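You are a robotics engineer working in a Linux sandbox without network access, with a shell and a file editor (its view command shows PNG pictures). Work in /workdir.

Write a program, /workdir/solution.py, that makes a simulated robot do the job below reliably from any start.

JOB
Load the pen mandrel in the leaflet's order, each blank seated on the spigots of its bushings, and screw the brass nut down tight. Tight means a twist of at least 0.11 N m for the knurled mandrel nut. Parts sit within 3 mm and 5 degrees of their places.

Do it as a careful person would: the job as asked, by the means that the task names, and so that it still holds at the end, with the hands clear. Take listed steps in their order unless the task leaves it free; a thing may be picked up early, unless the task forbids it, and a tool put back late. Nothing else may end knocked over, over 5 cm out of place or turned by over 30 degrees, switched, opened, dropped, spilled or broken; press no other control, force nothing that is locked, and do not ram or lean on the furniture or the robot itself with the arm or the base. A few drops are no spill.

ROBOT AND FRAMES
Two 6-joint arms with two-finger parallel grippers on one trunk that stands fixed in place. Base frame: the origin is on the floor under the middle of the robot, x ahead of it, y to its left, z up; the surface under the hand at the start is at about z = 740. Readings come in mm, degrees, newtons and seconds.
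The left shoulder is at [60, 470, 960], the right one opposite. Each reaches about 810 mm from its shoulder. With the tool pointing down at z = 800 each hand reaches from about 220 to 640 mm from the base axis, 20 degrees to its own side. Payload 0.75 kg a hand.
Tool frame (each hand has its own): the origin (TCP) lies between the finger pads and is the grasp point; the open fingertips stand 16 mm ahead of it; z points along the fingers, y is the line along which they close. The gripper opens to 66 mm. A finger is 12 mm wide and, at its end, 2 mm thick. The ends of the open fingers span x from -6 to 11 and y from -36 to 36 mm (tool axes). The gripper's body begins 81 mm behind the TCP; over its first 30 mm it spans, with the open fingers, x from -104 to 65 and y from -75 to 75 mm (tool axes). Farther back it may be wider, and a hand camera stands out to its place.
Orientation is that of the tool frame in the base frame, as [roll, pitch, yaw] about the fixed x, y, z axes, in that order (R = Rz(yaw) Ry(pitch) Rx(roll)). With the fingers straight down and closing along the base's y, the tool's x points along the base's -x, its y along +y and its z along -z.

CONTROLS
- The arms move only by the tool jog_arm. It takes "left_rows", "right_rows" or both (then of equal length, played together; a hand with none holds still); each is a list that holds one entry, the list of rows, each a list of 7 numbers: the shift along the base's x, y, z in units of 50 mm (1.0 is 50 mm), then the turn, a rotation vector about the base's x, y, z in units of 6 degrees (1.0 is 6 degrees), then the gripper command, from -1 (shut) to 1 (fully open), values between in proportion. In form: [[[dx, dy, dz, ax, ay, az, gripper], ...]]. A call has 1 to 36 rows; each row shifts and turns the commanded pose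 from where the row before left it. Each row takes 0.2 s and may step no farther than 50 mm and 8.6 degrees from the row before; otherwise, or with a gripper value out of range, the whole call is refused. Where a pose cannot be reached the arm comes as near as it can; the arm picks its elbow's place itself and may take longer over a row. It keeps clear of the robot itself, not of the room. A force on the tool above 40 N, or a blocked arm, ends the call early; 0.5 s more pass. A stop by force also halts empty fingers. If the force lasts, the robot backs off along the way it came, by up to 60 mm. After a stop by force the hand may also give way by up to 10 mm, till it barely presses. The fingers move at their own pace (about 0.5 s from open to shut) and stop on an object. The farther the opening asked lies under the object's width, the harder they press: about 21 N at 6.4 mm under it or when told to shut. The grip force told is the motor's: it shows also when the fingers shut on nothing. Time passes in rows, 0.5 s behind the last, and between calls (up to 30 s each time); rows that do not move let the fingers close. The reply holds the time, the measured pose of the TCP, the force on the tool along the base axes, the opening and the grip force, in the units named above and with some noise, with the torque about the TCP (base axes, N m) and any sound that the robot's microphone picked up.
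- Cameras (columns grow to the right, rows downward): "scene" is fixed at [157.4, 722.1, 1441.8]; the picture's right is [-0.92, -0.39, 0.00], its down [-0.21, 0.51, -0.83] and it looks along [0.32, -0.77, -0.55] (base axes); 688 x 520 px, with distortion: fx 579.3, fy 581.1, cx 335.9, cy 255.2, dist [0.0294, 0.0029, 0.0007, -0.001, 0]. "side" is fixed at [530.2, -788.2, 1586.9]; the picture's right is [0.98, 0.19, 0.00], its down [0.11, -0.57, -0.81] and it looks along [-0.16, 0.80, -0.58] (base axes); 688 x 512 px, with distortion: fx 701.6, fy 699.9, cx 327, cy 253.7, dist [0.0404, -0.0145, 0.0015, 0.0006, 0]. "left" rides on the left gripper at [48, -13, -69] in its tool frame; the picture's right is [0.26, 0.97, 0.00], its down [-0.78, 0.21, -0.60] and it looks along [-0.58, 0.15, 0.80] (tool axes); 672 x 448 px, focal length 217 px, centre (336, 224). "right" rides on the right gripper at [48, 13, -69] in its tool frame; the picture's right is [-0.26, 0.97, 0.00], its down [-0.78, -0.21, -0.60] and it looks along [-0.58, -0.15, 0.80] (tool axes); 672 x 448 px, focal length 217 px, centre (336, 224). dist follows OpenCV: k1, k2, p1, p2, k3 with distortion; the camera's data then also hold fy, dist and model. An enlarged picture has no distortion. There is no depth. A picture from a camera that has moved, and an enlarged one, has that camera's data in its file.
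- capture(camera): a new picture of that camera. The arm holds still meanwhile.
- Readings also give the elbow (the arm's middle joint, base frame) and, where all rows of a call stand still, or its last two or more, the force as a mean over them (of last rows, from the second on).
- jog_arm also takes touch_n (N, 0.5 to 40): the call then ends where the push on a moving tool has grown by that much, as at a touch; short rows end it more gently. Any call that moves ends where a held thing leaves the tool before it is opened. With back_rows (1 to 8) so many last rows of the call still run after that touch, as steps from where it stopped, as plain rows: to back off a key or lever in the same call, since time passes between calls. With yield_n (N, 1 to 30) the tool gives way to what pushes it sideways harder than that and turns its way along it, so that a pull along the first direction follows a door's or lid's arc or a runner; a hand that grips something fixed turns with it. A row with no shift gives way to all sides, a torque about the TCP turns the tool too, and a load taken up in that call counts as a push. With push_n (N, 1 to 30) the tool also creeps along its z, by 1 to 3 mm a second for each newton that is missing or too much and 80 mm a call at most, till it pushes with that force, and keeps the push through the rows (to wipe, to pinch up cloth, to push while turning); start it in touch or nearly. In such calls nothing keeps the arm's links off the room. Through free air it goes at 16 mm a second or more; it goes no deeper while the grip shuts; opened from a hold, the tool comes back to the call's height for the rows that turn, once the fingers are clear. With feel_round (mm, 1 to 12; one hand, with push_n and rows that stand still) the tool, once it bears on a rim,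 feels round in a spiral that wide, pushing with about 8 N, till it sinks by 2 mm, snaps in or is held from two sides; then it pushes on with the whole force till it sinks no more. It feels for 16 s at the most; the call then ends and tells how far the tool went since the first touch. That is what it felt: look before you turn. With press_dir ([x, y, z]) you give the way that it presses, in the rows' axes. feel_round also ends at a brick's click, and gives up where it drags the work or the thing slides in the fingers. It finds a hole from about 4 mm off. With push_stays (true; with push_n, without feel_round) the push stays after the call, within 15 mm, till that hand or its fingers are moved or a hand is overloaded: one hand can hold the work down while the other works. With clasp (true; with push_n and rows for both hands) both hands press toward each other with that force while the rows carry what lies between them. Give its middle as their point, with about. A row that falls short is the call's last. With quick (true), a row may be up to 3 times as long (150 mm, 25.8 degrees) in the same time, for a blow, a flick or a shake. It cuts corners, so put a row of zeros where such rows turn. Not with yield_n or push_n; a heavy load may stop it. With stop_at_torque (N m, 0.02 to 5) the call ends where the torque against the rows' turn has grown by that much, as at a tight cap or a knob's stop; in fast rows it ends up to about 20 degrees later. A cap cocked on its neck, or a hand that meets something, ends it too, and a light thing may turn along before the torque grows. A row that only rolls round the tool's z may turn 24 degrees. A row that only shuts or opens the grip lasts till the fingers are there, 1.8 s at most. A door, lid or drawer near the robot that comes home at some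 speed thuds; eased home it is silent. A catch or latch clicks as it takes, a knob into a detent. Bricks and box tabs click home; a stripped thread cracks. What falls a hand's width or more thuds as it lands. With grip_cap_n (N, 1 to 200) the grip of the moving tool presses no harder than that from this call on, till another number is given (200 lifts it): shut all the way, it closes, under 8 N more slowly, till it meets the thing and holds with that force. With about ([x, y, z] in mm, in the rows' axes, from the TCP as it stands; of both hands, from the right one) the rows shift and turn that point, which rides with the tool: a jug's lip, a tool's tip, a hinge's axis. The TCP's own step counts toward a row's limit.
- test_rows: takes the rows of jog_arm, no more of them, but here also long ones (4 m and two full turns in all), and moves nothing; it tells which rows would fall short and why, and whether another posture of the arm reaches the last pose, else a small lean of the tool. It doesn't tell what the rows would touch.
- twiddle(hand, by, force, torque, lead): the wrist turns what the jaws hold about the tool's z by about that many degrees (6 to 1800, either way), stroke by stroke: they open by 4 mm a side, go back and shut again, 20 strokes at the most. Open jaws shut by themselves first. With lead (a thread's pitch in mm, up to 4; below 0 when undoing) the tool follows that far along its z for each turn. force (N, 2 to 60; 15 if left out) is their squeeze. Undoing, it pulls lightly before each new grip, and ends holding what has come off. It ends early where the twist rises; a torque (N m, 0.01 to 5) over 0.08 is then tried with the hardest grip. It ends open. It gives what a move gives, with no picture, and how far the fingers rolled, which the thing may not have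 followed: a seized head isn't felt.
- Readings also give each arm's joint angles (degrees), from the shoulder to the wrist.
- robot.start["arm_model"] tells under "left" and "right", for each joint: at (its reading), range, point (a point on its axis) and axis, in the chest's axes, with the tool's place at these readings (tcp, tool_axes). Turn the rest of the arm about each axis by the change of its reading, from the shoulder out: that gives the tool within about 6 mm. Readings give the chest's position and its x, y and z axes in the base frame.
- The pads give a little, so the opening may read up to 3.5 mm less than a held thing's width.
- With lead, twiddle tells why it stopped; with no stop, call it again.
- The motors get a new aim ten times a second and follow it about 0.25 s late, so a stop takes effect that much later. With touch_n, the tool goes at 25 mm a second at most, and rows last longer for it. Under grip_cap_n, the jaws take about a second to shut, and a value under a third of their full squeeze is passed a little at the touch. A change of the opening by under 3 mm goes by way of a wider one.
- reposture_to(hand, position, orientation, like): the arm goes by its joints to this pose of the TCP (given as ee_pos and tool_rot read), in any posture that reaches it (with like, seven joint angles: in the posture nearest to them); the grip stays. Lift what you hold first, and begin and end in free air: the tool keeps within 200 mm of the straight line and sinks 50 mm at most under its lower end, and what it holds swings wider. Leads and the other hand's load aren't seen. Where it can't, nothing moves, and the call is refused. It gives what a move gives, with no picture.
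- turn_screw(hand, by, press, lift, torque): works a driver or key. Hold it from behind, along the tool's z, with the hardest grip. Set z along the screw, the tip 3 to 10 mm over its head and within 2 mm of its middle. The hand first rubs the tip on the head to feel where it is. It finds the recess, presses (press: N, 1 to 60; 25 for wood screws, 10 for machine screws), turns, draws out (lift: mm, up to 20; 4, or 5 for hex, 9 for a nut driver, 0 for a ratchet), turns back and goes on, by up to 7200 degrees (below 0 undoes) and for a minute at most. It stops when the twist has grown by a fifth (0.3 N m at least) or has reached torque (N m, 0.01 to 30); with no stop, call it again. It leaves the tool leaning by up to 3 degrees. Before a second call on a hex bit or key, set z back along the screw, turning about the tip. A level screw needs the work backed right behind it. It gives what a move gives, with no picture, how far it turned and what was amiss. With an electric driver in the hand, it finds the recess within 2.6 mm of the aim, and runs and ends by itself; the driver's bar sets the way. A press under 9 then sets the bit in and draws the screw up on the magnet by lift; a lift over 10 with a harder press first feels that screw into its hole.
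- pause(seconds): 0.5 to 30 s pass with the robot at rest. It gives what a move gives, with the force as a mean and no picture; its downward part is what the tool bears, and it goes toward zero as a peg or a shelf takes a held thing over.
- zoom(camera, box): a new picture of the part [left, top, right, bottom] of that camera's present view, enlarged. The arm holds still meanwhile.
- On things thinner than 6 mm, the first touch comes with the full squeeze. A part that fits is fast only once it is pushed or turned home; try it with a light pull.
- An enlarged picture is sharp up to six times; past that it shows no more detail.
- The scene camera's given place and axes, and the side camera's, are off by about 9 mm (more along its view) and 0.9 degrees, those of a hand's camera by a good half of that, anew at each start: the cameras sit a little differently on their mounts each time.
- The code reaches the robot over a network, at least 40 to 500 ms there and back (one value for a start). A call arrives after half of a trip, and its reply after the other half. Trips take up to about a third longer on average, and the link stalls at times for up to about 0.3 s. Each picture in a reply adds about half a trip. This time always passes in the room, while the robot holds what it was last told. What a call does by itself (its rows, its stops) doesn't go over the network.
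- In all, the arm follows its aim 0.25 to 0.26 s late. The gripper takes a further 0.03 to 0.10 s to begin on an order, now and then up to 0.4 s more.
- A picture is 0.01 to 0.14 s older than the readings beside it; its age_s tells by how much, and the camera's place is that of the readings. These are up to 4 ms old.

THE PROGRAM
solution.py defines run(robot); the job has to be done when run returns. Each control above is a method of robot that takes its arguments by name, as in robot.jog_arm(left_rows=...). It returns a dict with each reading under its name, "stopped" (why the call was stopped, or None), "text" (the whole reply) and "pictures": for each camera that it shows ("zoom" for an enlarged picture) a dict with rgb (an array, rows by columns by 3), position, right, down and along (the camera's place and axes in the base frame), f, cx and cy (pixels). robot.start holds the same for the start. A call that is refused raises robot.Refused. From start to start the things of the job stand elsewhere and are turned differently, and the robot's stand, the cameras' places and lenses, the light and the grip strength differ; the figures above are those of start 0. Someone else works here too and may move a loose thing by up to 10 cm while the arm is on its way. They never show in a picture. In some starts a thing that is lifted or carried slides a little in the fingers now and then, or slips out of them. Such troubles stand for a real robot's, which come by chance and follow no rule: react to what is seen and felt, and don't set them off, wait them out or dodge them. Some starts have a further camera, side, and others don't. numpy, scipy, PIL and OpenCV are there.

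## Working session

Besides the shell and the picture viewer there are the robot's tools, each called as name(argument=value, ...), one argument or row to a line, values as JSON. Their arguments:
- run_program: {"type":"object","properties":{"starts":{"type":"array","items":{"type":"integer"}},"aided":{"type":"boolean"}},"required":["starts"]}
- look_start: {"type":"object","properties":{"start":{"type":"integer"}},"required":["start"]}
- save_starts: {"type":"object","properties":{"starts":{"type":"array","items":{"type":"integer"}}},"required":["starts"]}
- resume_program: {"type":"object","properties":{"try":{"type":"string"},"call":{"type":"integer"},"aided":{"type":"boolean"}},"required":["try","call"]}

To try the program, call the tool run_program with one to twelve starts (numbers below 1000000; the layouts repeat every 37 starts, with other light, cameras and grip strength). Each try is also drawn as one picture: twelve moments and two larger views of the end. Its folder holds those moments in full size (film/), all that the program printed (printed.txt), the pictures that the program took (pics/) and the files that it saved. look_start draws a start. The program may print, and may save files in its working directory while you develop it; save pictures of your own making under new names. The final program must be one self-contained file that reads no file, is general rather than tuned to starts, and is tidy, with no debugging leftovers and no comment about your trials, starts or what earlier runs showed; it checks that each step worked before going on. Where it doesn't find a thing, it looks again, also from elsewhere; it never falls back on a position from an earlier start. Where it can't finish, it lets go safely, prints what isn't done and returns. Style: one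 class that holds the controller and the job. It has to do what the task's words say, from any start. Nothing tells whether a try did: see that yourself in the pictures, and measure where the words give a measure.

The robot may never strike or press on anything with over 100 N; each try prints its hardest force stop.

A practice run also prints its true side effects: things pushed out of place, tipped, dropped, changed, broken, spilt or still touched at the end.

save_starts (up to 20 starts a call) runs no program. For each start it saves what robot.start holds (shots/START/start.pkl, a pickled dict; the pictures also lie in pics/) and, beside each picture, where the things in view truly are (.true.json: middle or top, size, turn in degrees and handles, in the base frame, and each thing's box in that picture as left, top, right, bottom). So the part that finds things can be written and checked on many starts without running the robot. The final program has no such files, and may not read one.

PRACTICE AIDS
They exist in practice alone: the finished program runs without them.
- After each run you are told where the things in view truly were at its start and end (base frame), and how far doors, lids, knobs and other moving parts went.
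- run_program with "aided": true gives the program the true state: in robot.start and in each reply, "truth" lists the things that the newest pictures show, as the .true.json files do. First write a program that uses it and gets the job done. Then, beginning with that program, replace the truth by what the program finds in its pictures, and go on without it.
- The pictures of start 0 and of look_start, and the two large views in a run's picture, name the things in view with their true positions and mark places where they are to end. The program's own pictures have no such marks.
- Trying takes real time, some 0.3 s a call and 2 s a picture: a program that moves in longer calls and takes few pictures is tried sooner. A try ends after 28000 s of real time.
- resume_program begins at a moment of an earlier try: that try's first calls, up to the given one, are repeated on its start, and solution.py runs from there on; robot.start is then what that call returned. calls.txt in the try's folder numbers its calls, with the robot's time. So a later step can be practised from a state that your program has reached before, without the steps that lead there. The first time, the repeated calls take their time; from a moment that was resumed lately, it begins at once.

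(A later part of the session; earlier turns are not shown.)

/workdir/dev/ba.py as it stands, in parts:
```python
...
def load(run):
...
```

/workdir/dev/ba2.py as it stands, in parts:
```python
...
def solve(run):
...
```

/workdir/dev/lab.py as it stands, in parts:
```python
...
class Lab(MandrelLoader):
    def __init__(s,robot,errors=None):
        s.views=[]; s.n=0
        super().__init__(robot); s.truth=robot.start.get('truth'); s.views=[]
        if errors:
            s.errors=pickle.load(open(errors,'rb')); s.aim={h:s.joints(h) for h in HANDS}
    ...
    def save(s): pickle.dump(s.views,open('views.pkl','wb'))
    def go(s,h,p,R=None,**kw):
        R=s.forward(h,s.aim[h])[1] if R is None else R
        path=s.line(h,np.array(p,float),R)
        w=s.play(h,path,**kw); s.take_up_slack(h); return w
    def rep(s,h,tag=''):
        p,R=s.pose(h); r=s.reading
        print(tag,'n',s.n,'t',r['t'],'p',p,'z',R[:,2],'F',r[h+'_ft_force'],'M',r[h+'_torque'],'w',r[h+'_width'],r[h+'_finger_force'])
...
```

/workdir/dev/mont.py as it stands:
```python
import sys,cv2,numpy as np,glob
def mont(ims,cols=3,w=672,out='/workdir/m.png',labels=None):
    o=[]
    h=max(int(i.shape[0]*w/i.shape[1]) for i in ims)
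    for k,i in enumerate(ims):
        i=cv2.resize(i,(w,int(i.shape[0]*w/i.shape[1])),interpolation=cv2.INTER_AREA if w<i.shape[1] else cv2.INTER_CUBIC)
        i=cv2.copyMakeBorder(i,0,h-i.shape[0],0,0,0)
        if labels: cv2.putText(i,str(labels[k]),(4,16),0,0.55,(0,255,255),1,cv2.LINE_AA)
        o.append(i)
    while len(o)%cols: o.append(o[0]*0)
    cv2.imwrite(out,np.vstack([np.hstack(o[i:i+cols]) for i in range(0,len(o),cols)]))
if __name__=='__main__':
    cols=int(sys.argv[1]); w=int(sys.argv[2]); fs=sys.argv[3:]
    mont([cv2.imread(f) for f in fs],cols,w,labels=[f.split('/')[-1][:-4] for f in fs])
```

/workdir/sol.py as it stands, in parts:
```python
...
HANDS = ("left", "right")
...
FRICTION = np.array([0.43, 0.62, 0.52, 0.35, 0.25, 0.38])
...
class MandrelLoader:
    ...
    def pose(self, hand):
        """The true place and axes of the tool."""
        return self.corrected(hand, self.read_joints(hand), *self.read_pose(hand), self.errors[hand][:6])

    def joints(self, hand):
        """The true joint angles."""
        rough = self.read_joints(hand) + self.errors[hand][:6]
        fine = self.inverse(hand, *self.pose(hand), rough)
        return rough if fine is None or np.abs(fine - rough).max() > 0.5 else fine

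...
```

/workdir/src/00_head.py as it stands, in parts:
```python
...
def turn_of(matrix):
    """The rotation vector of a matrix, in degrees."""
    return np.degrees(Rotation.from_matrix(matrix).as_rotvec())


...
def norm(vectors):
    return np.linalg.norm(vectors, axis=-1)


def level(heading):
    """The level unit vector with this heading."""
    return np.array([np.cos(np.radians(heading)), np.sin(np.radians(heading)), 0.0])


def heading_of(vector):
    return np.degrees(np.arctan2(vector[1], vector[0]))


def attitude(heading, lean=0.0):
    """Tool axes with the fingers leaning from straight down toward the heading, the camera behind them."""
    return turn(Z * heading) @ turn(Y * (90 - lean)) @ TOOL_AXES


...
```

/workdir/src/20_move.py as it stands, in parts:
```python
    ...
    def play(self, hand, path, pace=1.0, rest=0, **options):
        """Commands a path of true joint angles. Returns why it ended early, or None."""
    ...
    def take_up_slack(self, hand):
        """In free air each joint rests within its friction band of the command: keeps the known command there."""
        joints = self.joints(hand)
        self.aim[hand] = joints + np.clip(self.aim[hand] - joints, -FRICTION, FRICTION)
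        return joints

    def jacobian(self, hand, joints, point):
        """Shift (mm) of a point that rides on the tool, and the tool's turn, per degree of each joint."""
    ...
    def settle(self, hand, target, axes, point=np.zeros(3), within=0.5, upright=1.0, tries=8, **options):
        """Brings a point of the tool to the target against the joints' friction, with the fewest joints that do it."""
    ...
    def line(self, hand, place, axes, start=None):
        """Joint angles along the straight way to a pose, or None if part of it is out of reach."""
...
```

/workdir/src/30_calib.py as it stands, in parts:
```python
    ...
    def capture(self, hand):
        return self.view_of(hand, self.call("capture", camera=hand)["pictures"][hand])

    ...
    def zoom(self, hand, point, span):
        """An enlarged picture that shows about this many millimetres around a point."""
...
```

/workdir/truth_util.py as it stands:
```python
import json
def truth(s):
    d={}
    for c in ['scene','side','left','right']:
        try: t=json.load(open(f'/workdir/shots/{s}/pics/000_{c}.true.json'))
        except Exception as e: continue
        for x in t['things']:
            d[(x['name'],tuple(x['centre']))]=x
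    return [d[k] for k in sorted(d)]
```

resume_program(
  try="007_start12",
  call=132,
)

```text
start 12: the program crashed; ended at 139 s after 0 calls; force stops 0; side effects: pm spacer0 is still touched; picture: runs/013_start12/film.png
truly, at the start (base frame, mm): black spacer middle [237.0, 337.0, 747.0], turned 49.0 degrees; end bushing middle [440.0, 340.0, 749.0], turned 84.0 degrees; purple pen blank middle [420.0, 39.0, 766.0], turned -43.0 degrees; middle bushing middle [344.0, 54.0, 752.0], turned -23.0 degrees; yellow pen blank middle [328.0, 208.0, 762.0], turned 137.0 degrees; end bushing middle [407.0, -30.0, 767.0], turned -90.0 degrees; black spacer middle [346.0, -78.0, 747.0], turned -5.0 degrees; nylon washer middle [311.0, -30.0, 768.0], turned -90.0 degrees; knurled mandrel nut middle [403.0, -112.0, 748.0], turned -109.0 degrees; maple peg middle [273.0, -203.0, 784.0], turned -90.0 degrees; maple peg middle [328.0, -203.0, 784.0], turned -90.0 degrees; maple peg middle [383.0, -203.0, 784.0], turned -90.0 degrees; right peg board middle [383.0, -30.0, 760.0], turned -90.0 degrees; left peg board middle [383.0, 270.0, 760.0], turned -90.0 degrees; maple peg middle [273.0, -257.0, 784.0], turned -90.0 degrees; maple peg middle [328.0, -257.0, 784.0], turned -90.0 degrees
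truly, at the end (base frame, mm): black spacer middle [406.0, 120.0, 963.0], turned 15.0 degrees; end bushing middle [440.0, 340.0, 749.0], turned 84.0 degrees; purple pen blank middle [420.0, 39.0, 766.0], turned -43.0 degrees; middle bushing middle [322.0, 147.0, 752.0], turned -18.0 degrees; yellow pen blank middle [328.0, 208.0, 762.0], turned 137.0 degrees; end bushing middle [407.0, -30.0, 767.0], turned -90.0 degrees; black spacer middle [346.0, -78.0, 747.0], turned -5.0 degrees; nylon washer middle [311.0, -30.0, 768.0], turned -90.0 degrees; knurled mandrel nut middle [403.0, -112.0, 748.0], turned -109.0 degrees; left peg board middle [383.0, 270.0, 760.0], turned -90.0 degrees; right peg board middle [383.0, -30.0, 760.0], turned -90.0 degrees; leaflet middle [660.0, 169.0, 873.0], turned -89.0 degrees; maple peg middle [273.0, -257.0, 784.0], turned -90.0 degrees; maple peg middle [328.0, -257.0, 784.0], turned -90.0 degrees; maple peg middle [273.0, -203.0, 784.0], turned -90.0 degrees; maple peg middle [328.0, -203.0, 784.0], turned -90.0 degrees
Traceback (most recent call last):
  File "solution.py", line 5, in run
    m=Lab(robot,'/workdir/runs/006_start12/errors.pkl'); h='left'; m.opening[h]=0
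  File "/workdir/dev/lab.py", line 7, in __init__
    super().__init__(robot); s.truth=robot.start.get('truth'); s.views=[]
    ~~~~~~~~~~~~~~~~^^^^^^^
  File "/workdir/sol.py", line 67, in __init__
    view, (place, axes) = self.view_of(hand, robot.start["pictures"][hand]), self.read_pose(hand)
                                             ~~~~~~~~~~~~~~~~~~~~~~~^^^^^^
KeyError: 'left'
```

```bash
cd /workdir && python3 - <<'EOF'
s=open('/workdir/dev/lab.py').read()
s=s.replace("""        super().__init__(robot); s.truth""","""        if 'right' not in robot.start.get('pictures',{}) or 'left' not in robot.start['pictures']:
            st=dict(robot.pause(seconds=.5)); st['pictures']={h:robot.capture(camera=h)['pictures'][h] for h in HANDS}; robot.start=st
        super().__init__(robot); s.truth""")
open('/workdir/dev/lab.py','w').write(s)
EOF
python3 dev/mont.py 1 1350 m.png
```

```text
(no output)
```

resume_program(
  try="007_start12",
  call=132,
)

```text
start 12: the program ran to its end; ended at 237 s after 85 calls; force stops 0; side effects: pm spacer0 is still touched; picture: runs/014_start12/film.png
truly, at the start (base frame, mm): black spacer middle [237.0, 337.0, 747.0], turned 49.0 degrees; end bushing middle [440.0, 340.0, 749.0], turned 84.0 degrees; purple pen blank middle [420.0, 39.0, 766.0], turned -43.0 degrees; middle bushing middle [344.0, 54.0, 752.0], turned -23.0 degrees; yellow pen blank middle [328.0, 208.0, 762.0], turned 137.0 degrees; end bushing middle [407.0, -30.0, 767.0], turned -90.0 degrees; black spacer middle [346.0, -78.0, 747.0], turned -5.0 degrees; nylon washer middle [311.0, -30.0, 768.0], turned -90.0 degrees; knurled mandrel nut middle [403.0, -112.0, 748.0], turned -109.0 degrees; maple peg middle [273.0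, -203.0, 784.0], turned -90.0 degrees; maple peg middle [328.0, -203.0, 784.0], turned -90.0 degrees; maple peg middle [383.0, -203.0, 784.0], turned -90.0 degrees; right peg board middle [383.0, -30.0, 760.0], turned -90.0 degrees; left peg board middle [383.0, 270.0, 760.0], turned -90.0 degrees; maple peg middle [273.0, -257.0, 784.0], turned -90.0 degrees; maple peg middle [328.0, -257.0, 784.0], turned -90.0 degrees
truly, at the end (base frame, mm): black spacer middle [400.0, 122.0, 967.0], turned 16.0 degrees; end bushing middle [440.0, 340.0, 749.0], turned 84.0 degrees; purple pen blank middle [420.0, 39.0, 766.0], turned -43.0 degrees; middle bushing middle [322.0, 147.0, 752.0], turned -18.0 degrees; yellow pen blank middle [328.0, 208.0, 762.0], turned 137.0 degrees; end bushing middle [407.0, -30.0, 767.0], turned -90.0 degrees; black spacer middle [346.0, -78.0, 747.0], turned -5.0 degrees; nylon washer middle [311.0, -30.0, 768.0], turned -90.0 degrees; knurled mandrel nut middle [403.0, -112.0, 748.0], turned -109.0 degrees; left peg board middle [383.0, 270.0, 760.0], turned -90.0 degrees; right peg board middle [383.0, -30.0, 760.0], turned -90.0 degrees; leaflet middle [660.0, 169.0, 873.0], turned -89.0 degrees; maple peg middle [273.0, -257.0, 784.0], turned -90.0 degrees; maple peg middle [328.0, -257.0, 784.0], turned -90.0 degrees; maple peg middle [273.0, -203.0, 784.0], turned -90.0 degrees; maple peg middle [328.0, -203.0, 784.0], turned -90.0 degrees
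start n 0 t 140.2 p [403.39 120.73 976.91] z [-0.01  0.01 -1.  ] F [-5.8, 6.4, -1.6] M [-0.07, -0.04, 0.1] w 12.8 31.0
hold [-4.99  3.21 21.29] 0.4445603171110476
tip [399.56 119.49 939.05] 0.7355210599524645
(0, 0) at  0.2 -0.1  5.5  0.7 -0.1   3.5 F[ 5. -6.  1.] |  0.7 -0.0  -0.0 F[ 5. -5.  1.] |  1.2  0.5  -0.6 F[ 3. -4.  3.] |  0.4  1.2  -3.9 F[ 4. -4.  2.] |  0.4  1.2  -7.7 F[ 3. -4.  3.]
    hold [-3.05  1.2  19.5 ] [-0. -0.  1.] 0.57
(1, 0) at  1.3  0.1  4.9  2.5  0.2   4.5 F[-0. -0.  1.] |  3.5  0.1   2.0 F[ 2. -2.  7.] |  3.9  0.2   1.9 F[ 1. -2. 12.] |  4.4  0.2   1.9 F[-2.  2. 13.] |  4.9  0.1   2.0 F[ 0. -1. 17.]
    hold [-2.43  1.12 19.4 ] [ 0.01 -0.01  1.  ] 0.59
(0, 1) at -0.5  1.6  5.3 -0.8  1.9   2.7 F[ 2. -2.  3.] | -0.3  2.2   2.1 F[ 3. -3. 10.] |  0.2  2.2   2.0 F[ 2. -1. 13.] |  0.7  2.2   2.0 F[-3.  2. 14.] |  1.8  2.1   1.7 F[-1.  0. 19.]
    hold [-2.61  1.05 19.21] [ 0.   -0.01  1.  ] 0.56
(-1.5, 0) at -1.5  0.2  3.8 -0.6  0.3   1.0 F[1. 0. 4.] | -1.0  0.1  -2.8 F[0. 0. 3.] | -1.1  0.3  -7.0 F[ 0. -2.  3.] | -1.3 -0.1 -10.5 F[-1. -1.  3.] | -1.3 -0.0 -15.2 F[ 0. -2.  3.]
    hold [-2.47  1.15 19.38] [ 0.03 -0.03  1.  ] 0.54
(0, -1.5) at -0.1 -1.2  4.3  2.0 -0.9   4.7 F[ 4. -5.  1.] |  2.9 -0.9   2.0 F[ 4. -4.  3.] |  3.0 -0.9   1.9 F[ 5. -5.  6.] |  3.7 -0.8   2.0 F[ 4. -3.  9.] |  4.0 -0.8   2.0 F[ 2. -2. 11.]
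    hold [-2.57  1.13 19.09] [ 0.02 -0.01  1.  ] 0.58
(2, 0) at  2.4  1.2  4.7  3.7  1.4   4.6 F[ 6. -5.  1.] |  3.6  1.3   2.2 F[ 6. -6.  2.] |  4.2  1.3   2.2 F[ 4. -5.  6.] |  4.3  1.3   2.2 F[ 4. -4.  8.] |  4.5  1.2   2.1 F[ 4. -3. 12.]
    hold [-2.79  1.27 19.22] [ 0.01 -0.01  1.  ] 0.55
(0, 2.5) at -0.3  2.4  3.1  1.5  2.4   3.3 F[ 7. -7.  1.] |  1.2  2.2   2.4 F[ 6. -5.  4.] |  1.3  2.2   2.4 F[ 6. -6.  4.] |  1.5  2.2   2.3 F[ 5. -5.  8.] |  1.6  2.2   2.3 F[ 2. -3. 11.]
    hold [-2.62  1.39 19.45] [ 0.01 -0.02  1.  ] 0.58
```

View /workdir/m.png

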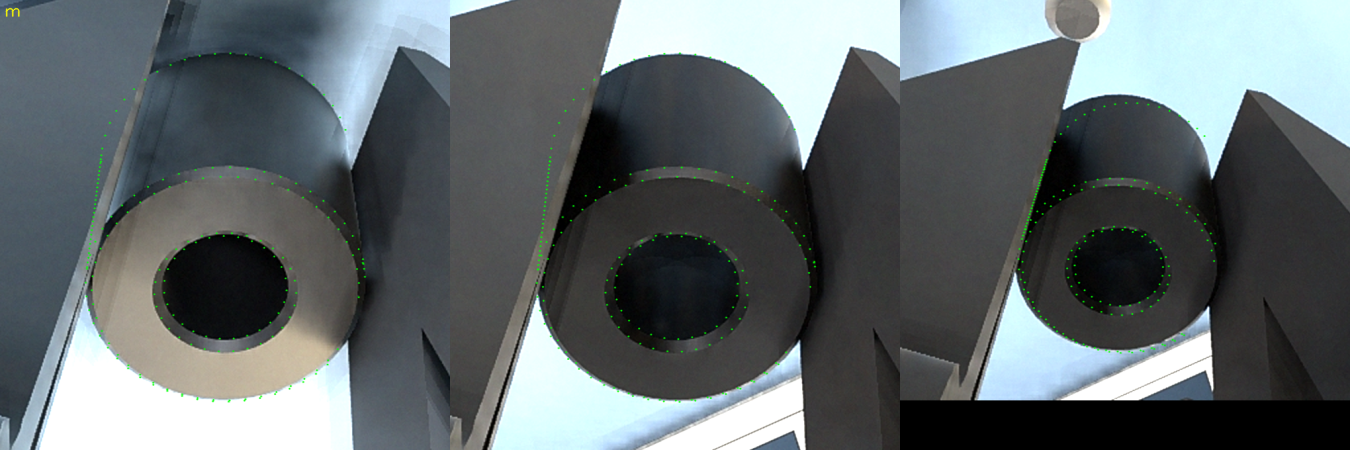

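```bash
cd /workdir && cat > solution.py <<'EOF'
import sys; sys.path.insert(0,'/workdir/dev')
from lab import *
from eng import *
def run(robot):
    m=Lab(robot,'/workdir/runs/006_start12/errors.pkl'); h='left'; m.opening[h]=0
    p,R=m.pose(h); m.rep(h,'start')
    hold=np.array([-3.,1.2,19.4]); tip=np.array([398.9,120.0,941])
    d=level(heading_of(-R[:,0])); t=np.cross(Z,d)
    def now(): p,R=m.pose(h); b=p+R@hold-tip; return '%4.1f %4.1f %5.1f F%s'%(b@d,b@t,b[2],np.round(m.reading['left_ft_force']))
    def up():
        p,r=m.pose(h); m.aim[h]=m.joints(h); m.play(h,m.line(h,tip+14*Z-R@hold,R),pace=.3); m.take_up_slack(h)
    for off in [(0,0),(1,0),(0,1),(-1,0),(0,-1)]:
        goal=tip+off[0]*d+off[1]*t+5*Z
        m.go(h,goal-R@hold+6*Z,R,pace=.5); 
        e=m.settle(h,goal,R,hold,within=.4,upright=2,tries=5)
        log=[now()]; q=m.joints(h)
        for k in range(1,5):
            w=m.play(h,[q+np.eye(6)[1]*(.5+.45*k)],pace=.03); log.append(now())
        print(off,' | '.join(log),m.joints(h)-q)
        up()
    for off in [(2.5,0),(0,3),(-3,-2)]:
        goal=tip+off[0]*d+off[1]*t+3*Z
        m.go(h,goal-R@hold+6*Z,R,pace=.5); 
        e=m.settle(h,goal,R,hold,within=.6,upright=2,tries=3); a=now(); t0=m.reading['t']
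        w=m.play(h,[],rest=2,push_n=10,feel_round=5,press_dir=[0,0,-1])
        print(off,a,'->',now(),w,m.reading['t']-t0)
        m.zoom(h,m.pose(h)[0]-15*Z,40)
        up(); print('   up',now())
    m.save()
EOF
```

```text
(no output)
```

resume_program(
  try="007_start12",
  call=132,
)

```text
start 12: the program ran to its end; ended at 259 s after 67 calls; force stops 3, the hardest at 40 N; side effects: none; picture: runs/015_start12/film.png
truly, at the start (base frame, mm): black spacer middle [237.0, 337.0, 747.0], turned 49.0 degrees; end bushing middle [440.0, 340.0, 749.0], turned 84.0 degrees; purple pen blank middle [420.0, 39.0, 766.0], turned -43.0 degrees; middle bushing middle [344.0, 54.0, 752.0], turned -23.0 degrees; yellow pen blank middle [328.0, 208.0, 762.0], turned 137.0 degrees; end bushing middle [407.0, -30.0, 767.0], turned -90.0 degrees; black spacer middle [346.0, -78.0, 747.0], turned -5.0 degrees; nylon washer middle [311.0, -30.0, 768.0], turned -90.0 degrees; knurled mandrel nut middle [403.0, -112.0, 748.0], turned -109.0 degrees; maple peg middle [273.0, -203.0, 784.0], turned -90.0 degrees; maple peg middle [328.0, -203.0, 784.0], turned -90.0 degrees; maple peg middle [383.0, -203.0, 784.0], turned -90.0 degrees; right peg board middle [383.0, -30.0, 760.0], turned -90.0 degrees; left peg board middle [383.0, 270.0, 760.0], turned -90.0 degrees; maple peg middle [273.0, -257.0, 784.0], turned -90.0 degrees; maple peg middle [328.0, -257.0, 784.0], turned -90.0 degrees
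truly, at the end (base frame, mm): black spacer middle [416.0, 63.0, 747.0], turned -102.0 degrees; end bushing middle [440.0, 340.0, 749.0], turned 84.0 degrees; purple pen blank middle [420.0, 39.0, 766.0], turned -43.0 degrees; middle bushing middle [322.0, 147.0, 752.0], turned -18.0 degrees; yellow pen blank middle [328.0, 208.0, 762.0], turned 137.0 degrees; end bushing middle [407.0, -30.0, 767.0], turned -90.0 degrees; black spacer middle [346.0, -78.0, 747.0], turned -5.0 degrees; nylon washer middle [311.0, -30.0, 768.0], turned -90.0 degrees; knurled mandrel nut middle [403.0, -112.0, 748.0], turned -109.0 degrees; right peg board middle [383.0, -30.0, 760.0], turned -90.0 degrees; left peg board middle [383.0, 270.0, 760.0], turned -90.0 degrees; leaflet middle [660.0, 169.0, 873.0], turned -89.0 degrees; maple peg middle [273.0, -257.0, 784.0], turned -90.0 degrees; maple peg middle [328.0, -257.0, 784.0], turned -90.0 degrees; maple peg middle [273.0, -203.0, 784.0], turned -90.0 degrees; maple peg middle [328.0, -203.0, 784.0], turned -90.0 degrees
] |  0.3 -0.6  -1.1 F[-0.  0.  7.] [ 0.09  0.77 -0.01 -0.1  -0.06  0.  ]
(1, 0)  1.2 -0.2   3.1 F[ 3. -2. -1.] |  0.4 -0.9   2.1 F[-2.  3. -0.] |  2.2 -1.2   0.8 F[0. 1. 1.] |  2.0 -1.3   0.0 F[-1.  0.  6.] |  2.1 -1.3  -0.1 F[-5.  5.  8.] [-0.03  0.62 -0.4  -0.2   0.18  0.09]
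(0, 1) -0.0 -0.0   6.0 F[ 1. -2.  1.] | -1.5 -0.1   2.2 F[ 2. -1.  1.] | -2.2  0.4  -0.1 F[-2.  2.  2.] | -2.1  0.5  -0.1 F[-2.  2.  6.] | -0.7 -0.1  -6.6 F[ 1. -1.  2.] [-0.02  1.2   0.45  0.01 -0.45 -0.04]
(-1, 0) -0.7 -0.7   5.4 F[ 1. -1.  1.] | -1.5 -1.0   1.8 F[-2.  2.  1.] | -1.4 -0.6   0.6 F[-0.  2.  1.] | -0.9 -0.5  -0.9 F[-2.  3.  2.] | -0.9 -0.4  -6.8 F[ 2. -0.  2.] [-0.02  1.31  0.22  0.11 -0.33 -0.04]
(0, -1) -0.1 -1.2   5.7 F[-2.  2.  0.] | -1.5 -1.9   1.0 F[-2.  2.  2.] | -0.6 -1.2  -0.8 F[ 1. -0.  3.] | -1.0 -0.4  -6.1 F[-2.  2.  1.] | -1.0 -0.4  -9.2 F[ 2. -1.  3.] [ 0.09  1.47  0.46  0.01 -0.43 -0.02]
   [51 jog_arm] ['the left tool went since the first touch: [5.4, -2.4, -70.5]']
(2.5, 0)  2.0  0.0   4.6 F[-4.  5. -2.] -> 10.2  1.9 -70.5 F[ 1. -1.  2.] None 14.199999999999989
   up  5.1 -0.6  -8.1 F[ 10. -11. -14.]
   [54 jog_arm] ['heard: thud']
   [55 jog_arm] ['stops so far: 1, the hardest at 40 N', 'stopped in row 1 (left hand): the force on the tool passed its limit at 40 N (the readings are from after the stop); the commanded pose is now the measured one']
   [56 jog_arm] ['the left tool went since the first touch: [-0.3, 0.3, -0.1]', 'stops so far: 1, the hardest at 40 N']
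(0, 3)  5.6 -0.3  -8.2 F[ 2. -2. -0.] ->  5.9 -0.1  -8.2 F[ 4. -3. 14.] None 17.399999999999977
   [58 jog_arm] ['stops so far: 1, the hardest at 40 N']
   up  5.1 -0.5  -8.1 F[  7.  -6. -15.]
   [59 jog_arm] ['stops so far: 2, the hardest at 40 N', 'stopped in row 1 (left hand): the force on the tool passed its limit at 40 N (the readings are from after the stop); the commanded pose is now the measured one']
   [60 jog_arm] ['stops so far: 2, the hardest at 40 N']
   [61 jog_arm] ['stops so far: 3, the hardest at 40 N', 'stopped in row 1 (left hand): the force on the tool passed its limit at 40 N (the readings are from after the stop); the commanded pose is now the measured one']
   [62 jog_arm] ['the left tool went since the first touch: [-0.4, 0.3, -0.1]', 'stops so far: 3, the hardest at 40 N']
(-3, -2)  5.5 -0.7  -7.9 F[ 2. -1.  0.] ->  5.8 -0.4  -7.9 F[ 5. -4. 13.] None 17.399999999999977
   [64 jog_arm] ['stops so far: 3, the hardest at 40 N']
   up  4.7 -0.7  -8.0 F[  7.  -6. -18.]
```

```bash
cd /workdir && head -c 900 runs/015_start12/printed.txt; ls runs/015_start12/pics; python3 - <<'EOF'
import sys; sys.path.insert(0,'dev')
from eng import *
from mont import mont
import pickle
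V=pickle.load(open('/workdir/runs/015_start12/views.pkl','rb'))
mont([np.clip(v.rgb[...,::-1]*2.,0,255).astype(np.uint8) for v in V],3,500,labels=range(len(V)))
EOF
```

```text
start n 0 t 140.2 p [403.39 120.73 976.91] z [-0.01  0.01 -1.  ] F [-5.8, 6.4, -1.6] M [-0.07, -0.04, 0.1] w 12.8 31.0
(0, 0)  0.3 -1.0   5.4 F[ 5. -4.  1.] |  1.6 -1.7   3.3 F[-6.  6. -2.] |  2.5 -1.7   1.5 F[ 2. -2.  2.] |  0.6 -1.7  -0.0 F[-0.  1.  4.] |  0.3 -0.6  -1.1 F[-0.  0.  7.] [ 0.09  0.77 -0.01 -0.1  -0.06  0.  ]
(1, 0)  1.2 -0.2   3.1 F[ 3. -2. -1.] |  0.4 -0.9   2.1 F[-2.  3. -0.] |  2.2 -1.2   0.8 F[0. 1. 1.] |  2.0 -1.3   0.0 F[-1.  0.  6.] |  2.1 -1.3  -0.1 F[-5.  5.  8.] [-0.03  0.62 -0.4  -0.2   0.18  0.09]
(0, 1) -0.0 -0.0   6.0 F[ 1. -2.  1.] | -1.5 -0.1   2.2 F[ 2. -1.  1.] | -2.2  0.4  -0.1 F[-2.  2.  2.] | -2.1  0.5  -0.1 F[-2.  2.  6.] | -0.7 -0.1  -6.6 F[ 1. -1.  2.] [-0.02  1.2   0.45  0.01 -0.45 -0.04]
(-1, 0) -0.7 -0.7   5.4 F[ 1. -1.  1.] | -1.5 -1.0   1.8 F[-2.  2.  1.] | -1.4 -0.6   0.6 F[-0.  2.  1.] | -0.9 -0.5  -0.9 F[-2.  3.  2.] | -0.9 -0.4  -6.8 F[ 2158_left.json
158_left.png
159_right.json
159_right.png
219_zoom.json
219_zoom.png
225_zoom.json
225_zoom.png
232_zoom.json
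232_zoom.png
```

View /workdir/m.png

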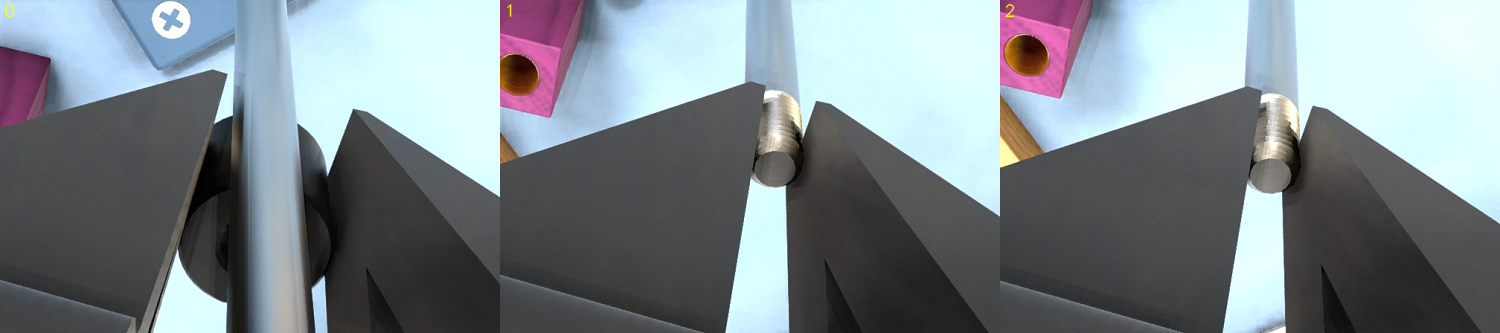

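```bash
cd /workdir
python3 - <<'EOF'
import truth_util, numpy as np
for s in range(37):
    T=truth_util.truth(s)
    b=[t for t in T if 'peg board' in t['name']]
    if len(b)<2: print(s,'boards',[(t['name'],t['centre'],t['yaw']) for t in b]); continue
    mid=(np.array(b[0]['centre'])+b[1]['centre'])/2; y=np.radians(b[0]['yaw']+90); mid=mid[:2]+17*np.array([np.cos(y),np.sin(y)])
    d=lambda p:(np.hypot(p[0]-60,p[1]-470),np.hypot(p[0]-60,p[1]+470))
    P=[t for t in T if any(w in t['name'] for w in('spacer','bushing','blank','washer','mandrel nut'))]
    print(s,mid.round(),b[0]['yaw'],'rod L %d R %d'%d(mid),len(P),' '.join('%s%d/%d'%((t['name'][0],)+d(t['centre'])) for t in P if min(d(t['centre']))>560 or max(d(t['centre']))>740))
EOF
```

```text
0 boards [('left peg board', [433.0, 270.0, 760.0], -90.0)]
1 [376. -44.] -90.0 rod L 602 R 530 9 e743/394 e534/794 k908/450 p495/785 y595/633
2 [421.  18.] -101.0 rod L 578 R 607 9 b417/812 b693/642 k695/619 y761/374
3 [433.   3.] -90.0 rod L 597 R 602 9 b747/637 e567/850 y630/650
4 boards []
5 [426.  48.] -90.0 rod L 558 R 634 9 b453/861 e363/803 k595/631 p587/671 y612/566
6 boards [('left peg board', [383.0, 270.0, 760.0], -90.0)]
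7 [396.  28.] -90.0 rod L 555 R 601 9 b566/591 e583/743 m395/768 y797/581
8 [378. -45.] -90.0 rod L 605 R 530 9 b613/575 p742/567
9 [384.  70.] -90.0 rod L 515 R 629 9 b659/647
10 boards [('right peg board', [440.0, -42.0, 760.0], -83.0)]
11 boards [('left peg board', [392.0, 320.0, 760.0], -75.0)]
12 [400. 120.] -90.0 rod L 487 R 680 9 b221/826 e608/560 e401/894 p561/623
13 boards []
14 [363. 106.] -86.0 rod L 474 R 650 9 b509/819 m416/857 p458/930
15 boards [('right peg board', [340.0, -65.0, 760.0], -85.0)]
16 [425.  46.] -79.0 rod L 559 R 632 9 b627/677 e499/762 k642/604
17 boards [('left peg board', [533.0, 170.0, 760.0], -90.0)]
18 [ 399. -135.] -90.0 rod L 693 R 476 9 e829/391 m616/630 n816/300
19 [448.  88.] -90.0 rod L 544 R 678 9 e535/903 k727/608 m526/749 y858/492
20 [446. 142.] -90.0 rod L 506 R 723 9 b640/658 b519/811 e603/617 m485/936 y704/626
21 boards [('left peg board', [433.0, 270.0, 760.0], -90.0)]
22 [394.  55.] -90.0 rod L 533 R 622 9 b560/660 m422/881 p560/711
23 boards [('right peg board', [340.0, -45.0, 760.0], -85.0)]
24 [404. 122.] -90.0 rod L 490 R 684 9 e613/565 m447/925
25 boards [('right peg board', [425.0, -40.0, 760.0], -87.0)]
26 boards [('right peg board', [342.0, -310.0, 760.0], -73.0)]
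27 [396. -19.] -86.0 rod L 593 R 562 9 k617/700
28 [468.  -4.] -90.0 rod L 625 R 619 9 b451/835 e781/519 p525/832 y566/724
29 [376.  91.] -90.0 rod L 493 R 643 9 b386/810 b727/572 m489/752 y804/452
30 boards [('right peg board', [448.0, -10.0, 760.0], -104.0)]
31 [336. -20.] -117.0 rod L 561 R 527 9 b757/328 e551/765 k712/592 m579/675 y882/423
32 [431. 135.] -93.0 rod L 499 R 709 9 b517/812 e604/710 m517/951
33 [371.  74.] -88.0 rod L 503 R 626 9 b462/824 e617/759 m433/862 y650/629
34 boards [('left peg board', [453.0, 223.0, 760.0], -124.0)]
35 boards [('right peg board', [426.0, -10.0, 760.0], -76.0)]
36 [391.  68.] -90.0 rod L 520 R 631 9 b404/854 m563/631 p598/696 y792/478
```

```bash
cd /workdir && cat > solution.py <<'EOF'
import sys; sys.path.insert(0,'/workdir/dev')
from lab import *
import json
def run(robot):
    m=Lab(robot); h='left'
    m.go('right',[250,-330,1100],attitude(0))
    pt=np.array([0,0,15.]); log=[]
    def trial(mode,T,R,pace):
        m.go(h,T+60*Z-R@pt,R); m.go(h,T+25*Z-R@pt,R,pace=.5)
        out=[]
        for k in range(14):
            q=m.take_up_slack(h); p,r=m.pose(h); e=T-p-r@pt
            out.append([*e,*q,*(m.aim[h]-q),*m.reading['left_ft_force'],*m.reading['left_torque']])
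            if e[2]>0: break
            d=np.r_[e[:2]*.7,-3]; J=m.jacobian(h,q,pt); o=turn_of(R@r.T)
            if mode in 'AD':
                st=np.linalg.solve(J,np.r_[d,o*.2]); aim=m.aim[h]+st
                if mode=='D':
                    et=np.cross(Z,level(q[0]))@e
                    if abs(et)>.4: aim[0]=q[0]+np.sign(et)*FRICTION[0]+et/norm(J[:2,0])*.7
                    else: aim[0]=q[0]
                    aim[[3,5]]=m.aim[h][[3,5]]+np.linalg.solve(J,np.r_[0,0,-3,0,0,0])[[3,5]]
            else:
                if mode=='B': st=np.linalg.solve(J,np.r_[d,o*.2])
                else:
                    W=np.array([1,1,.5,.3,.3,.3])[:,None]; st=np.linalg.solve((J*W).T@(J*W)+.3*np.eye(6),(J*W).T@(np.r_[d,o*.2]*W[:,0]))
                worth=np.abs(st)*np.maximum(norm(J[:3].T),1)>.25
                aim=np.where(worth,q+st+np.sign(st)*FRICTION,m.aim[h])
            m.play(h,[aim],pace=pace)
        out=np.array(out); log.append((mode,pace,list(T),out.tolist())); return out
    for T,hd in [([400,119,945],-45),([450,0,945],-50),([420,200,750],-10),([480,30,750],-60)]:
        T=np.array(T,float); R=attitude(hd,30)
        for mode in 'ABCD':
            for pace in (1,.04):
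                trial(mode,T,R,pace)
    json.dump(log,open('log.json','w'))
EOF
```

```text
(no output)
```

run_program(
  starts=[4,49,86],
)

```text
start 4: the program ran to its end; ended at 475 s after 410 calls; force stops 1, the hardest at 40 N; side effects: none; picture: runs/016_start4/film.png
truly, at the start (base frame, mm): black spacer middle [286.0, -42.0, 747.0], turned 164.0 degrees; end bushing middle [496.0, -82.0, 747.0], turned 86.0 degrees; purple pen blank middle [575.0, -154.0, 766.0], turned 73.0 degrees; middle bushing middle [408.0, -77.0, 753.0], turned -99.0 degrees; yellow pen blank middle [386.0, -233.0, 762.0], turned 65.0 degrees; end bushing middle [458.0, -156.0, 767.0], turned -85.0 degrees; black spacer middle [344.0, -273.0, 763.0], turned -175.0 degrees; nylon washer middle [363.0, -165.0, 768.0], turned -85.0 degrees; knurled mandrel nut middle [341.0, -265.0, 748.0], turned 80.0 degrees; maple peg middle [433.0, -407.0, 784.0], turned -90.0 degrees; maple peg middle [378.0, -407.0, 784.0], turned -90.0 degrees; maple peg middle [433.0, -353.0, 784.0], turned -90.0 degrees; maple peg middle [378.0, -353.0, 784.0], turned -90.0 degrees; maple peg middle [323.0, -407.0, 784.0], turned -90.0 degrees; maple peg middle [323.0, -353.0, 784.0], turned -90.0 degrees; dowel board middle [378.0, -380.0, 749.0], turned -90.0 degrees
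truly, at the end (base frame, mm): black spacer middle [286.0, -42.0, 747.0], turned 164.0 degrees; end bushing middle [496.0, -82.0, 747.0], turned 86.0 degrees; purple pen blank middle [575.0, -154.0, 766.0], turned 73.0 degrees; middle bushing middle [408.0, -77.0, 753.0], turned -99.0 degrees; yellow pen blank middle [386.0, -233.0, 762.0], turned 65.0 degrees; end bushing middle [458.0, -156.0, 767.0], turned -85.0 degrees; black spacer middle [344.0, -273.0, 763.0], turned -175.0 degrees; nylon washer middle [363.0, -165.0, 768.0], turned -85.0 degrees; knurled mandrel nut middle [341.0, -265.0, 748.0], turned 80.0 degrees; left peg board middle [440.0, 93.0, 760.0], turned -83.0 degrees; right peg board middle [434.0, -158.0, 760.0], turned -85.0 degrees; leaflet middle [735.0, -7.0, 873.0], turned -94.0 degrees; star knob middle [513.0, 335.0, 753.0], turned -90.0 degrees; star knob middle [433.0, 335.0, 753.0], turned -90.0 degrees; maple peg middle [323.0, -353.0, 784.0], turned -90.0 degrees; maple peg middle [323.0, -407.0, 784.0], turned -90.0 degrees
0 N']
   [368 jog_arm] ['stops so far: 1, the hardest at 40 N']
   [369 jog_arm] ['stops so far: 1, the hardest at 40 N']
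   [370 jog_arm] ['stops so far: 1, the hardest at 40 N']
   [371 jog_arm] ['stops so far: 1, the hardest at 40 N']
   [372 jog_arm] ['stops so far: 1, the hardest at 40 N']
   [373 jog_arm] ['stops so far: 1, the hardest at 40 N']
   [374 jog_arm] ['stops so far: 1, the hardest at 40 N']
   [375 jog_arm] ['stops so far: 1, the hardest at 40 N']
   [376 jog_arm] ['stops so far: 1, the hardest at 40 N']
   [377 jog_arm] ['stops so far: 1, the hardest at 40 N']
   [378 jog_arm] ['stops so far: 1, the hardest at 40 N']
   [379 jog_arm] ['stops so far: 1, the hardest at 40 N']
   [380 jog_arm] ['stops so far: 1, the hardest at 40 N']
   [381 jog_arm] ['stops so far: 1, the hardest at 40 N']
   [382 jog_arm] ['stops so far: 1, the hardest at 40 N']
   [383 jog_arm] ['stops so far: 1, the hardest at 40 N']
   [384 jog_arm] ['stops so far: 1, the hardest at 40 N']
   [385 jog_arm] ['stops so far: 1, the hardest at 40 N']
   [386 jog_arm] ['stops so far: 1, the hardest at 40 N']
   [387 jog_arm] ['stops so far: 1, the hardest at 40 N']
   [388 jog_arm] ['stops so far: 1, the hardest at 40 N']
   [389 jog_arm] ['stops so far: 1, the hardest at 40 N']
   [390 jog_arm] ['stops so far: 1, the hardest at 40 N']
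   [391 jog_arm] ['stops so far: 1, the hardest at 40 N']
   [392 jog_arm] ['stops so far: 1, the hardest at 40 N']
   [393 jog_arm] ['stops so far: 1, the hardest at 40 N']
   [394 jog_arm] ['stops so far: 1, the hardest at 40 N']
   [395 jog_arm] ['stops so far: 1, the hardest at 40 N']
   [396 jog_arm] ['stops so far: 1, the hardest at 40 N']
   [397 jog_arm] ['stops so far: 1, the hardest at 40 N']
   [398 jog_arm] ['stops so far: 1, the hardest at 40 N']
   [399 jog_arm] ['stops so far: 1, the hardest at 40 N']
   [400 jog_arm] ['stops so far: 1, the hardest at 40 N']
   [401 jog_arm] ['stops so far: 1, the hardest at 40 N']
   [402 jog_arm] ['stops so far: 1, the hardest at 40 N']
   [403 jog_arm] ['stops so far: 1, the hardest at 40 N']
   [404 jog_arm] ['stops so far: 1, the hardest at 40 N']
   [405 jog_arm] ['stops so far: 1, the hardest at 40 N']
   [406 jog_arm] ['stops so far: 1, the hardest at 40 N']
   [407 jog_arm] ['stops so far: 1, the hardest at 40 N']
   [408 jog_arm] ['stops so far: 1, the hardest at 40 N']
   [409 jog_arm] ['stops so far: 1, the hardest at 40 N']
   [410 jog_arm] ['stops so far: 1, the hardest at 40 N']

start 49: the program ran to its end; ended at 497 s after 394 calls; force stops 22, the hardest at 61 N; side effects: none; picture: runs/016_start49/film.png
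truly, at the start (base frame, mm): black spacer middle [237.0, 337.0, 747.0], turned 49.0 degrees; end bushing middle [440.0, 340.0, 749.0], turned 84.0 degrees; purple pen blank middle [420.0, 39.0, 766.0], turned -43.0 degrees; middle bushing middle [344.0, 54.0, 752.0], turned -23.0 degrees; yellow pen blank middle [328.0, 208.0, 762.0], turned 137.0 degrees; end bushing middle [407.0, -30.0, 767.0], turned -90.0 degrees; black spacer middle [346.0, -78.0, 747.0], turned -5.0 degrees; nylon washer middle [311.0, -30.0, 768.0], turned -90.0 degrees; knurled mandrel nut middle [403.0, -112.0, 748.0], turned -109.0 degrees; left peg board middle [383.0, 270.0, 760.0], turned -90.0 degrees; maple peg middle [273.0, -203.0, 784.0], turned -90.0 degrees; maple peg middle [328.0, -203.0, 784.0], turned -90.0 degrees; right peg board middle [383.0, -30.0, 760.0], turned -90.0 degrees; maple peg middle [383.0, -203.0, 784.0], turned -90.0 degrees; maple peg middle [273.0, -257.0, 784.0], turned -90.0 degrees; maple peg middle [328.0, -257.0, 784.0], turned -90.0 degrees
truly, at the end (base frame, mm): black spacer middle [237.0, 337.0, 747.0], turned 49.0 degrees; end bushing middle [440.0, 340.0, 749.0], turned 84.0 degrees; purple pen blank middle [380.0, 49.0, 750.0], turned 164.0 degrees; middle bushing middle [344.0, 54.0, 752.0], turned -23.0 degrees; yellow pen blank middle [328.0, 208.0, 762.0], turned 137.0 degrees; end bushing middle [407.0, -30.0, 767.0], turned -90.0 degrees; black spacer middle [346.0, -78.0, 747.0], turned -5.0 degrees; nylon washer middle [311.0, -30.0, 768.0], turned -90.0 degrees; knurled mandrel nut middle [403.0, -112.0, 748.0], turned -109.0 degrees; right peg board middle [383.0, -30.0, 760.0], turned -90.0 degrees; leaflet middle [660.0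, 169.0, 873.0], turned -89.0 degrees; left peg board middle [384.0, 289.0, 760.0], turned -89.0 degrees; maple peg middle [383.0, -203.0, 784.0], turned -90.0 degrees; maple peg middle [328.0, -203.0, 784.0], turned -90.0 degrees; dowel board middle [328.0, -230.0, 749.0], turned -90.0 degrees; maple peg middle [383.0, -257.0, 784.0], turned -90.0 degrees
 N', 'stops so far: 22, the hardest at 61 N']
   [362 jog_arm] ['the left forearm leant on something, up to 19 N', 'stops so far: 22, the hardest at 61 N']
   [363 jog_arm] ['the left forearm leant on something, up to 16 N', 'stops so far: 22, the hardest at 61 N']
   [364 jog_arm] ['stops so far: 22, the hardest at 61 N']
   [365 jog_arm] ['stops so far: 22, the hardest at 61 N']
   [366 jog_arm] ['stops so far: 22, the hardest at 61 N']
   [367 jog_arm] ['stops so far: 22, the hardest at 61 N']
   [368 jog_arm] ['stops so far: 22, the hardest at 61 N']
   [369 jog_arm] ['stops so far: 22, the hardest at 61 N']
   [370 jog_arm] ['stops so far: 22, the hardest at 61 N']
   [371 jog_arm] ['stops so far: 22, the hardest at 61 N']
   [372 jog_arm] ['stops so far: 22, the hardest at 61 N']
   [373 jog_arm] ['stops so far: 22, the hardest at 61 N']
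   [374 jog_arm] ['stops so far: 22, the hardest at 61 N']
   [375 jog_arm] ['the left forearm leant on something, up to 5 N', 'stops so far: 22, the hardest at 61 N']
   [376 jog_arm] ['the left forearm leant on something, up to 7 N', 'stops so far: 22, the hardest at 61 N']
   [377 jog_arm] ['the left forearm leant on something, up to 18 N', 'stops so far: 22, the hardest at 61 N']
   [378 jog_arm] ['the left forearm leant on something, up to 15 N', 'stops so far: 22, the hardest at 61 N']
   [379 jog_arm] ['the left forearm leant on something, up to 10 N', 'stops so far: 22, the hardest at 61 N']
   [380 jog_arm] ['stops so far: 22, the hardest at 61 N']
   [381 jog_arm] ['stops so far: 22, the hardest at 61 N']
   [382 jog_arm] ['stops so far: 22, the hardest at 61 N']
   [383 jog_arm] ['stops so far: 22, the hardest at 61 N']
   [384 jog_arm] ['stops so far: 22, the hardest at 61 N']
   [385 jog_arm] ['stops so far: 22, the hardest at 61 N']
   [386 jog_arm] ['stops so far: 22, the hardest at 61 N']
   [387 jog_arm] ['stops so far: 22, the hardest at 61 N']
   [388 jog_arm] ['stops so far: 22, the hardest at 61 N']
   [389 jog_arm] ['stops so far: 22, the hardest at 61 N']
   [390 jog_arm] ['stops so far: 22, the hardest at 61 N']
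   [391 jog_arm] ['stops so far: 22, the hardest at 61 N']
   [392 jog_arm] ['the left forearm leant on something, up to 6 N', 'stops so far: 22, the hardest at 61 N']
   [393 jog_arm] ['the left forearm leant on something, up to 11 N', 'stops so far: 22, the hardest at 61 N']
   [394 jog_arm] ['the left forearm leant on something, up to 15 N', 'stops so far: 22, the hardest at 61 N']

start 86: the program ran to its end; ended at 534 s after 405 calls; force stops 24, the hardest at 60 N; side effects: none; picture: runs/016_start86/film.png
truly, at the start (base frame, mm): black spacer middle [237.0, 337.0, 747.0], turned 49.0 degrees; end bushing middle [440.0, 340.0, 749.0], turned 84.0 degrees; purple pen blank middle [420.0, 39.0, 766.0], turned -43.0 degrees; middle bushing middle [344.0, 54.0, 752.0], turned -23.0 degrees; yellow pen blank middle [328.0, 208.0, 762.0], turned 137.0 degrees; end bushing middle [407.0, -30.0, 767.0], turned -90.0 degrees; black spacer middle [346.0, -78.0, 747.0], turned -5.0 degrees; nylon washer middle [311.0, -30.0, 768.0], turned -90.0 degrees; knurled mandrel nut middle [403.0, -112.0, 748.0], turned -109.0 degrees; maple peg middle [273.0, -203.0, 784.0], turned -90.0 degrees; maple peg middle [328.0, -203.0, 784.0], turned -90.0 degrees; maple peg middle [383.0, -203.0, 784.0], turned -90.0 degrees; right peg board middle [383.0, -30.0, 760.0], turned -90.0 degrees; maple peg middle [273.0, -257.0, 784.0], turned -90.0 degrees; maple peg middle [328.0, -257.0, 784.0], turned -90.0 degrees; left peg board middle [383.0, 270.0, 760.0], turned -90.0 degrees
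truly, at the end (base frame, mm): black spacer middle [237.0, 337.0, 747.0], turned 49.0 degrees; end bushing middle [440.0, 340.0, 749.0], turned 84.0 degrees; purple pen blank middle [377.0, 50.0, 750.0], turned 64.0 degrees; middle bushing middle [344.0, 54.0, 752.0], turned -23.0 degrees; yellow pen blank middle [328.0, 208.0, 762.0], turned 137.0 degrees; end bushing middle [407.0, -30.0, 767.0], turned -90.0 degrees; black spacer middle [346.0, -78.0, 747.0], turned -5.0 degrees; nylon washer middle [311.0, -30.0, 768.0], turned -90.0 degrees; knurled mandrel nut middle [403.0, -112.0, 748.0], turned -109.0 degrees; right peg board middle [383.0, -30.0, 760.0], turned -90.0 degrees; leaflet middle [660.0, 169.0, 873.0], turned -89.0 degrees; maple peg middle [383.0, -203.0, 784.0], turned -90.0 degrees; left peg board middle [377.0, 286.0, 760.0], turned -91.0 degrees; maple peg middle [328.0, -203.0, 784.0], turned -90.0 degrees; dowel board middle [328.0, -230.0, 749.0], turned -90.0 degrees; maple peg middle [383.0, -257.0, 784.0], turned -90.0 degrees
 left forearm leant on something, up to 10 N', 'stops so far: 24, the hardest at 60 N']
   [372 jog_arm] ['the left forearm leant on something, up to 12 N', 'stops so far: 24, the hardest at 60 N']
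   [373 jog_arm] ['the left forearm leant on something, up to 14 N', 'stops so far: 24, the hardest at 60 N']
   [374 jog_arm] ['the left forearm leant on something, up to 14 N', 'stops so far: 24, the hardest at 60 N']
   [375 jog_arm] ['stops so far: 24, the hardest at 60 N']
   [376 jog_arm] ['stops so far: 24, the hardest at 60 N']
   [377 jog_arm] ['stops so far: 24, the hardest at 60 N']
   [378 jog_arm] ['stops so far: 24, the hardest at 60 N']
   [379 jog_arm] ['stops so far: 24, the hardest at 60 N']
   [380 jog_arm] ['stops so far: 24, the hardest at 60 N']
   [381 jog_arm] ['stops so far: 24, the hardest at 60 N']
   [382 jog_arm] ['stops so far: 24, the hardest at 60 N']
   [383 jog_arm] ['stops so far: 24, the hardest at 60 N']
   [384 jog_arm] ['stops so far: 24, the hardest at 60 N']
   [385 jog_arm] ['stops so far: 24, the hardest at 60 N']
   [386 jog_arm] ['stops so far: 24, the hardest at 60 N']
   [387 jog_arm] ['stops so far: 24, the hardest at 60 N']
   [388 jog_arm] ['the left forearm leant on something, up to 10 N', 'stops so far: 24, the hardest at 60 N']
   [389 jog_arm] ['the left forearm leant on something, up to 17 N', 'stops so far: 24, the hardest at 60 N']
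   [390 jog_arm] ['the left forearm leant on something, up to 4 N', 'stops so far: 24, the hardest at 60 N']
   [391 jog_arm] ['stops so far: 24, the hardest at 60 N']
   [392 jog_arm] ['stops so far: 24, the hardest at 60 N']
   [393 jog_arm] ['stops so far: 24, the hardest at 60 N']
   [394 jog_arm] ['stops so far: 24, the hardest at 60 N']
   [395 jog_arm] ['stops so far: 24, the hardest at 60 N']
   [396 jog_arm] ['stops so far: 24, the hardest at 60 N']
   [397 jog_arm] ['stops so far: 24, the hardest at 60 N']
   [398 jog_arm] ['stops so far: 24, the hardest at 60 N']
   [399 jog_arm] ['stops so far: 24, the hardest at 60 N']
   [400 jog_arm] ['stops so far: 24, the hardest at 60 N']
   [401 jog_arm] ['stops so far: 24, the hardest at 60 N']
   [402 jog_arm] ['stops so far: 24, the hardest at 60 N']
   [403 jog_arm] ['stops so far: 24, the hardest at 60 N']
   [404 jog_arm] ['the left forearm leant on something, up to 6 N', 'stops so far: 24, the hardest at 60 N']
   [405 jog_arm] ['the left forearm leant on something, up to 10 N', 'stops so far: 24, the hardest at 60 N']
```

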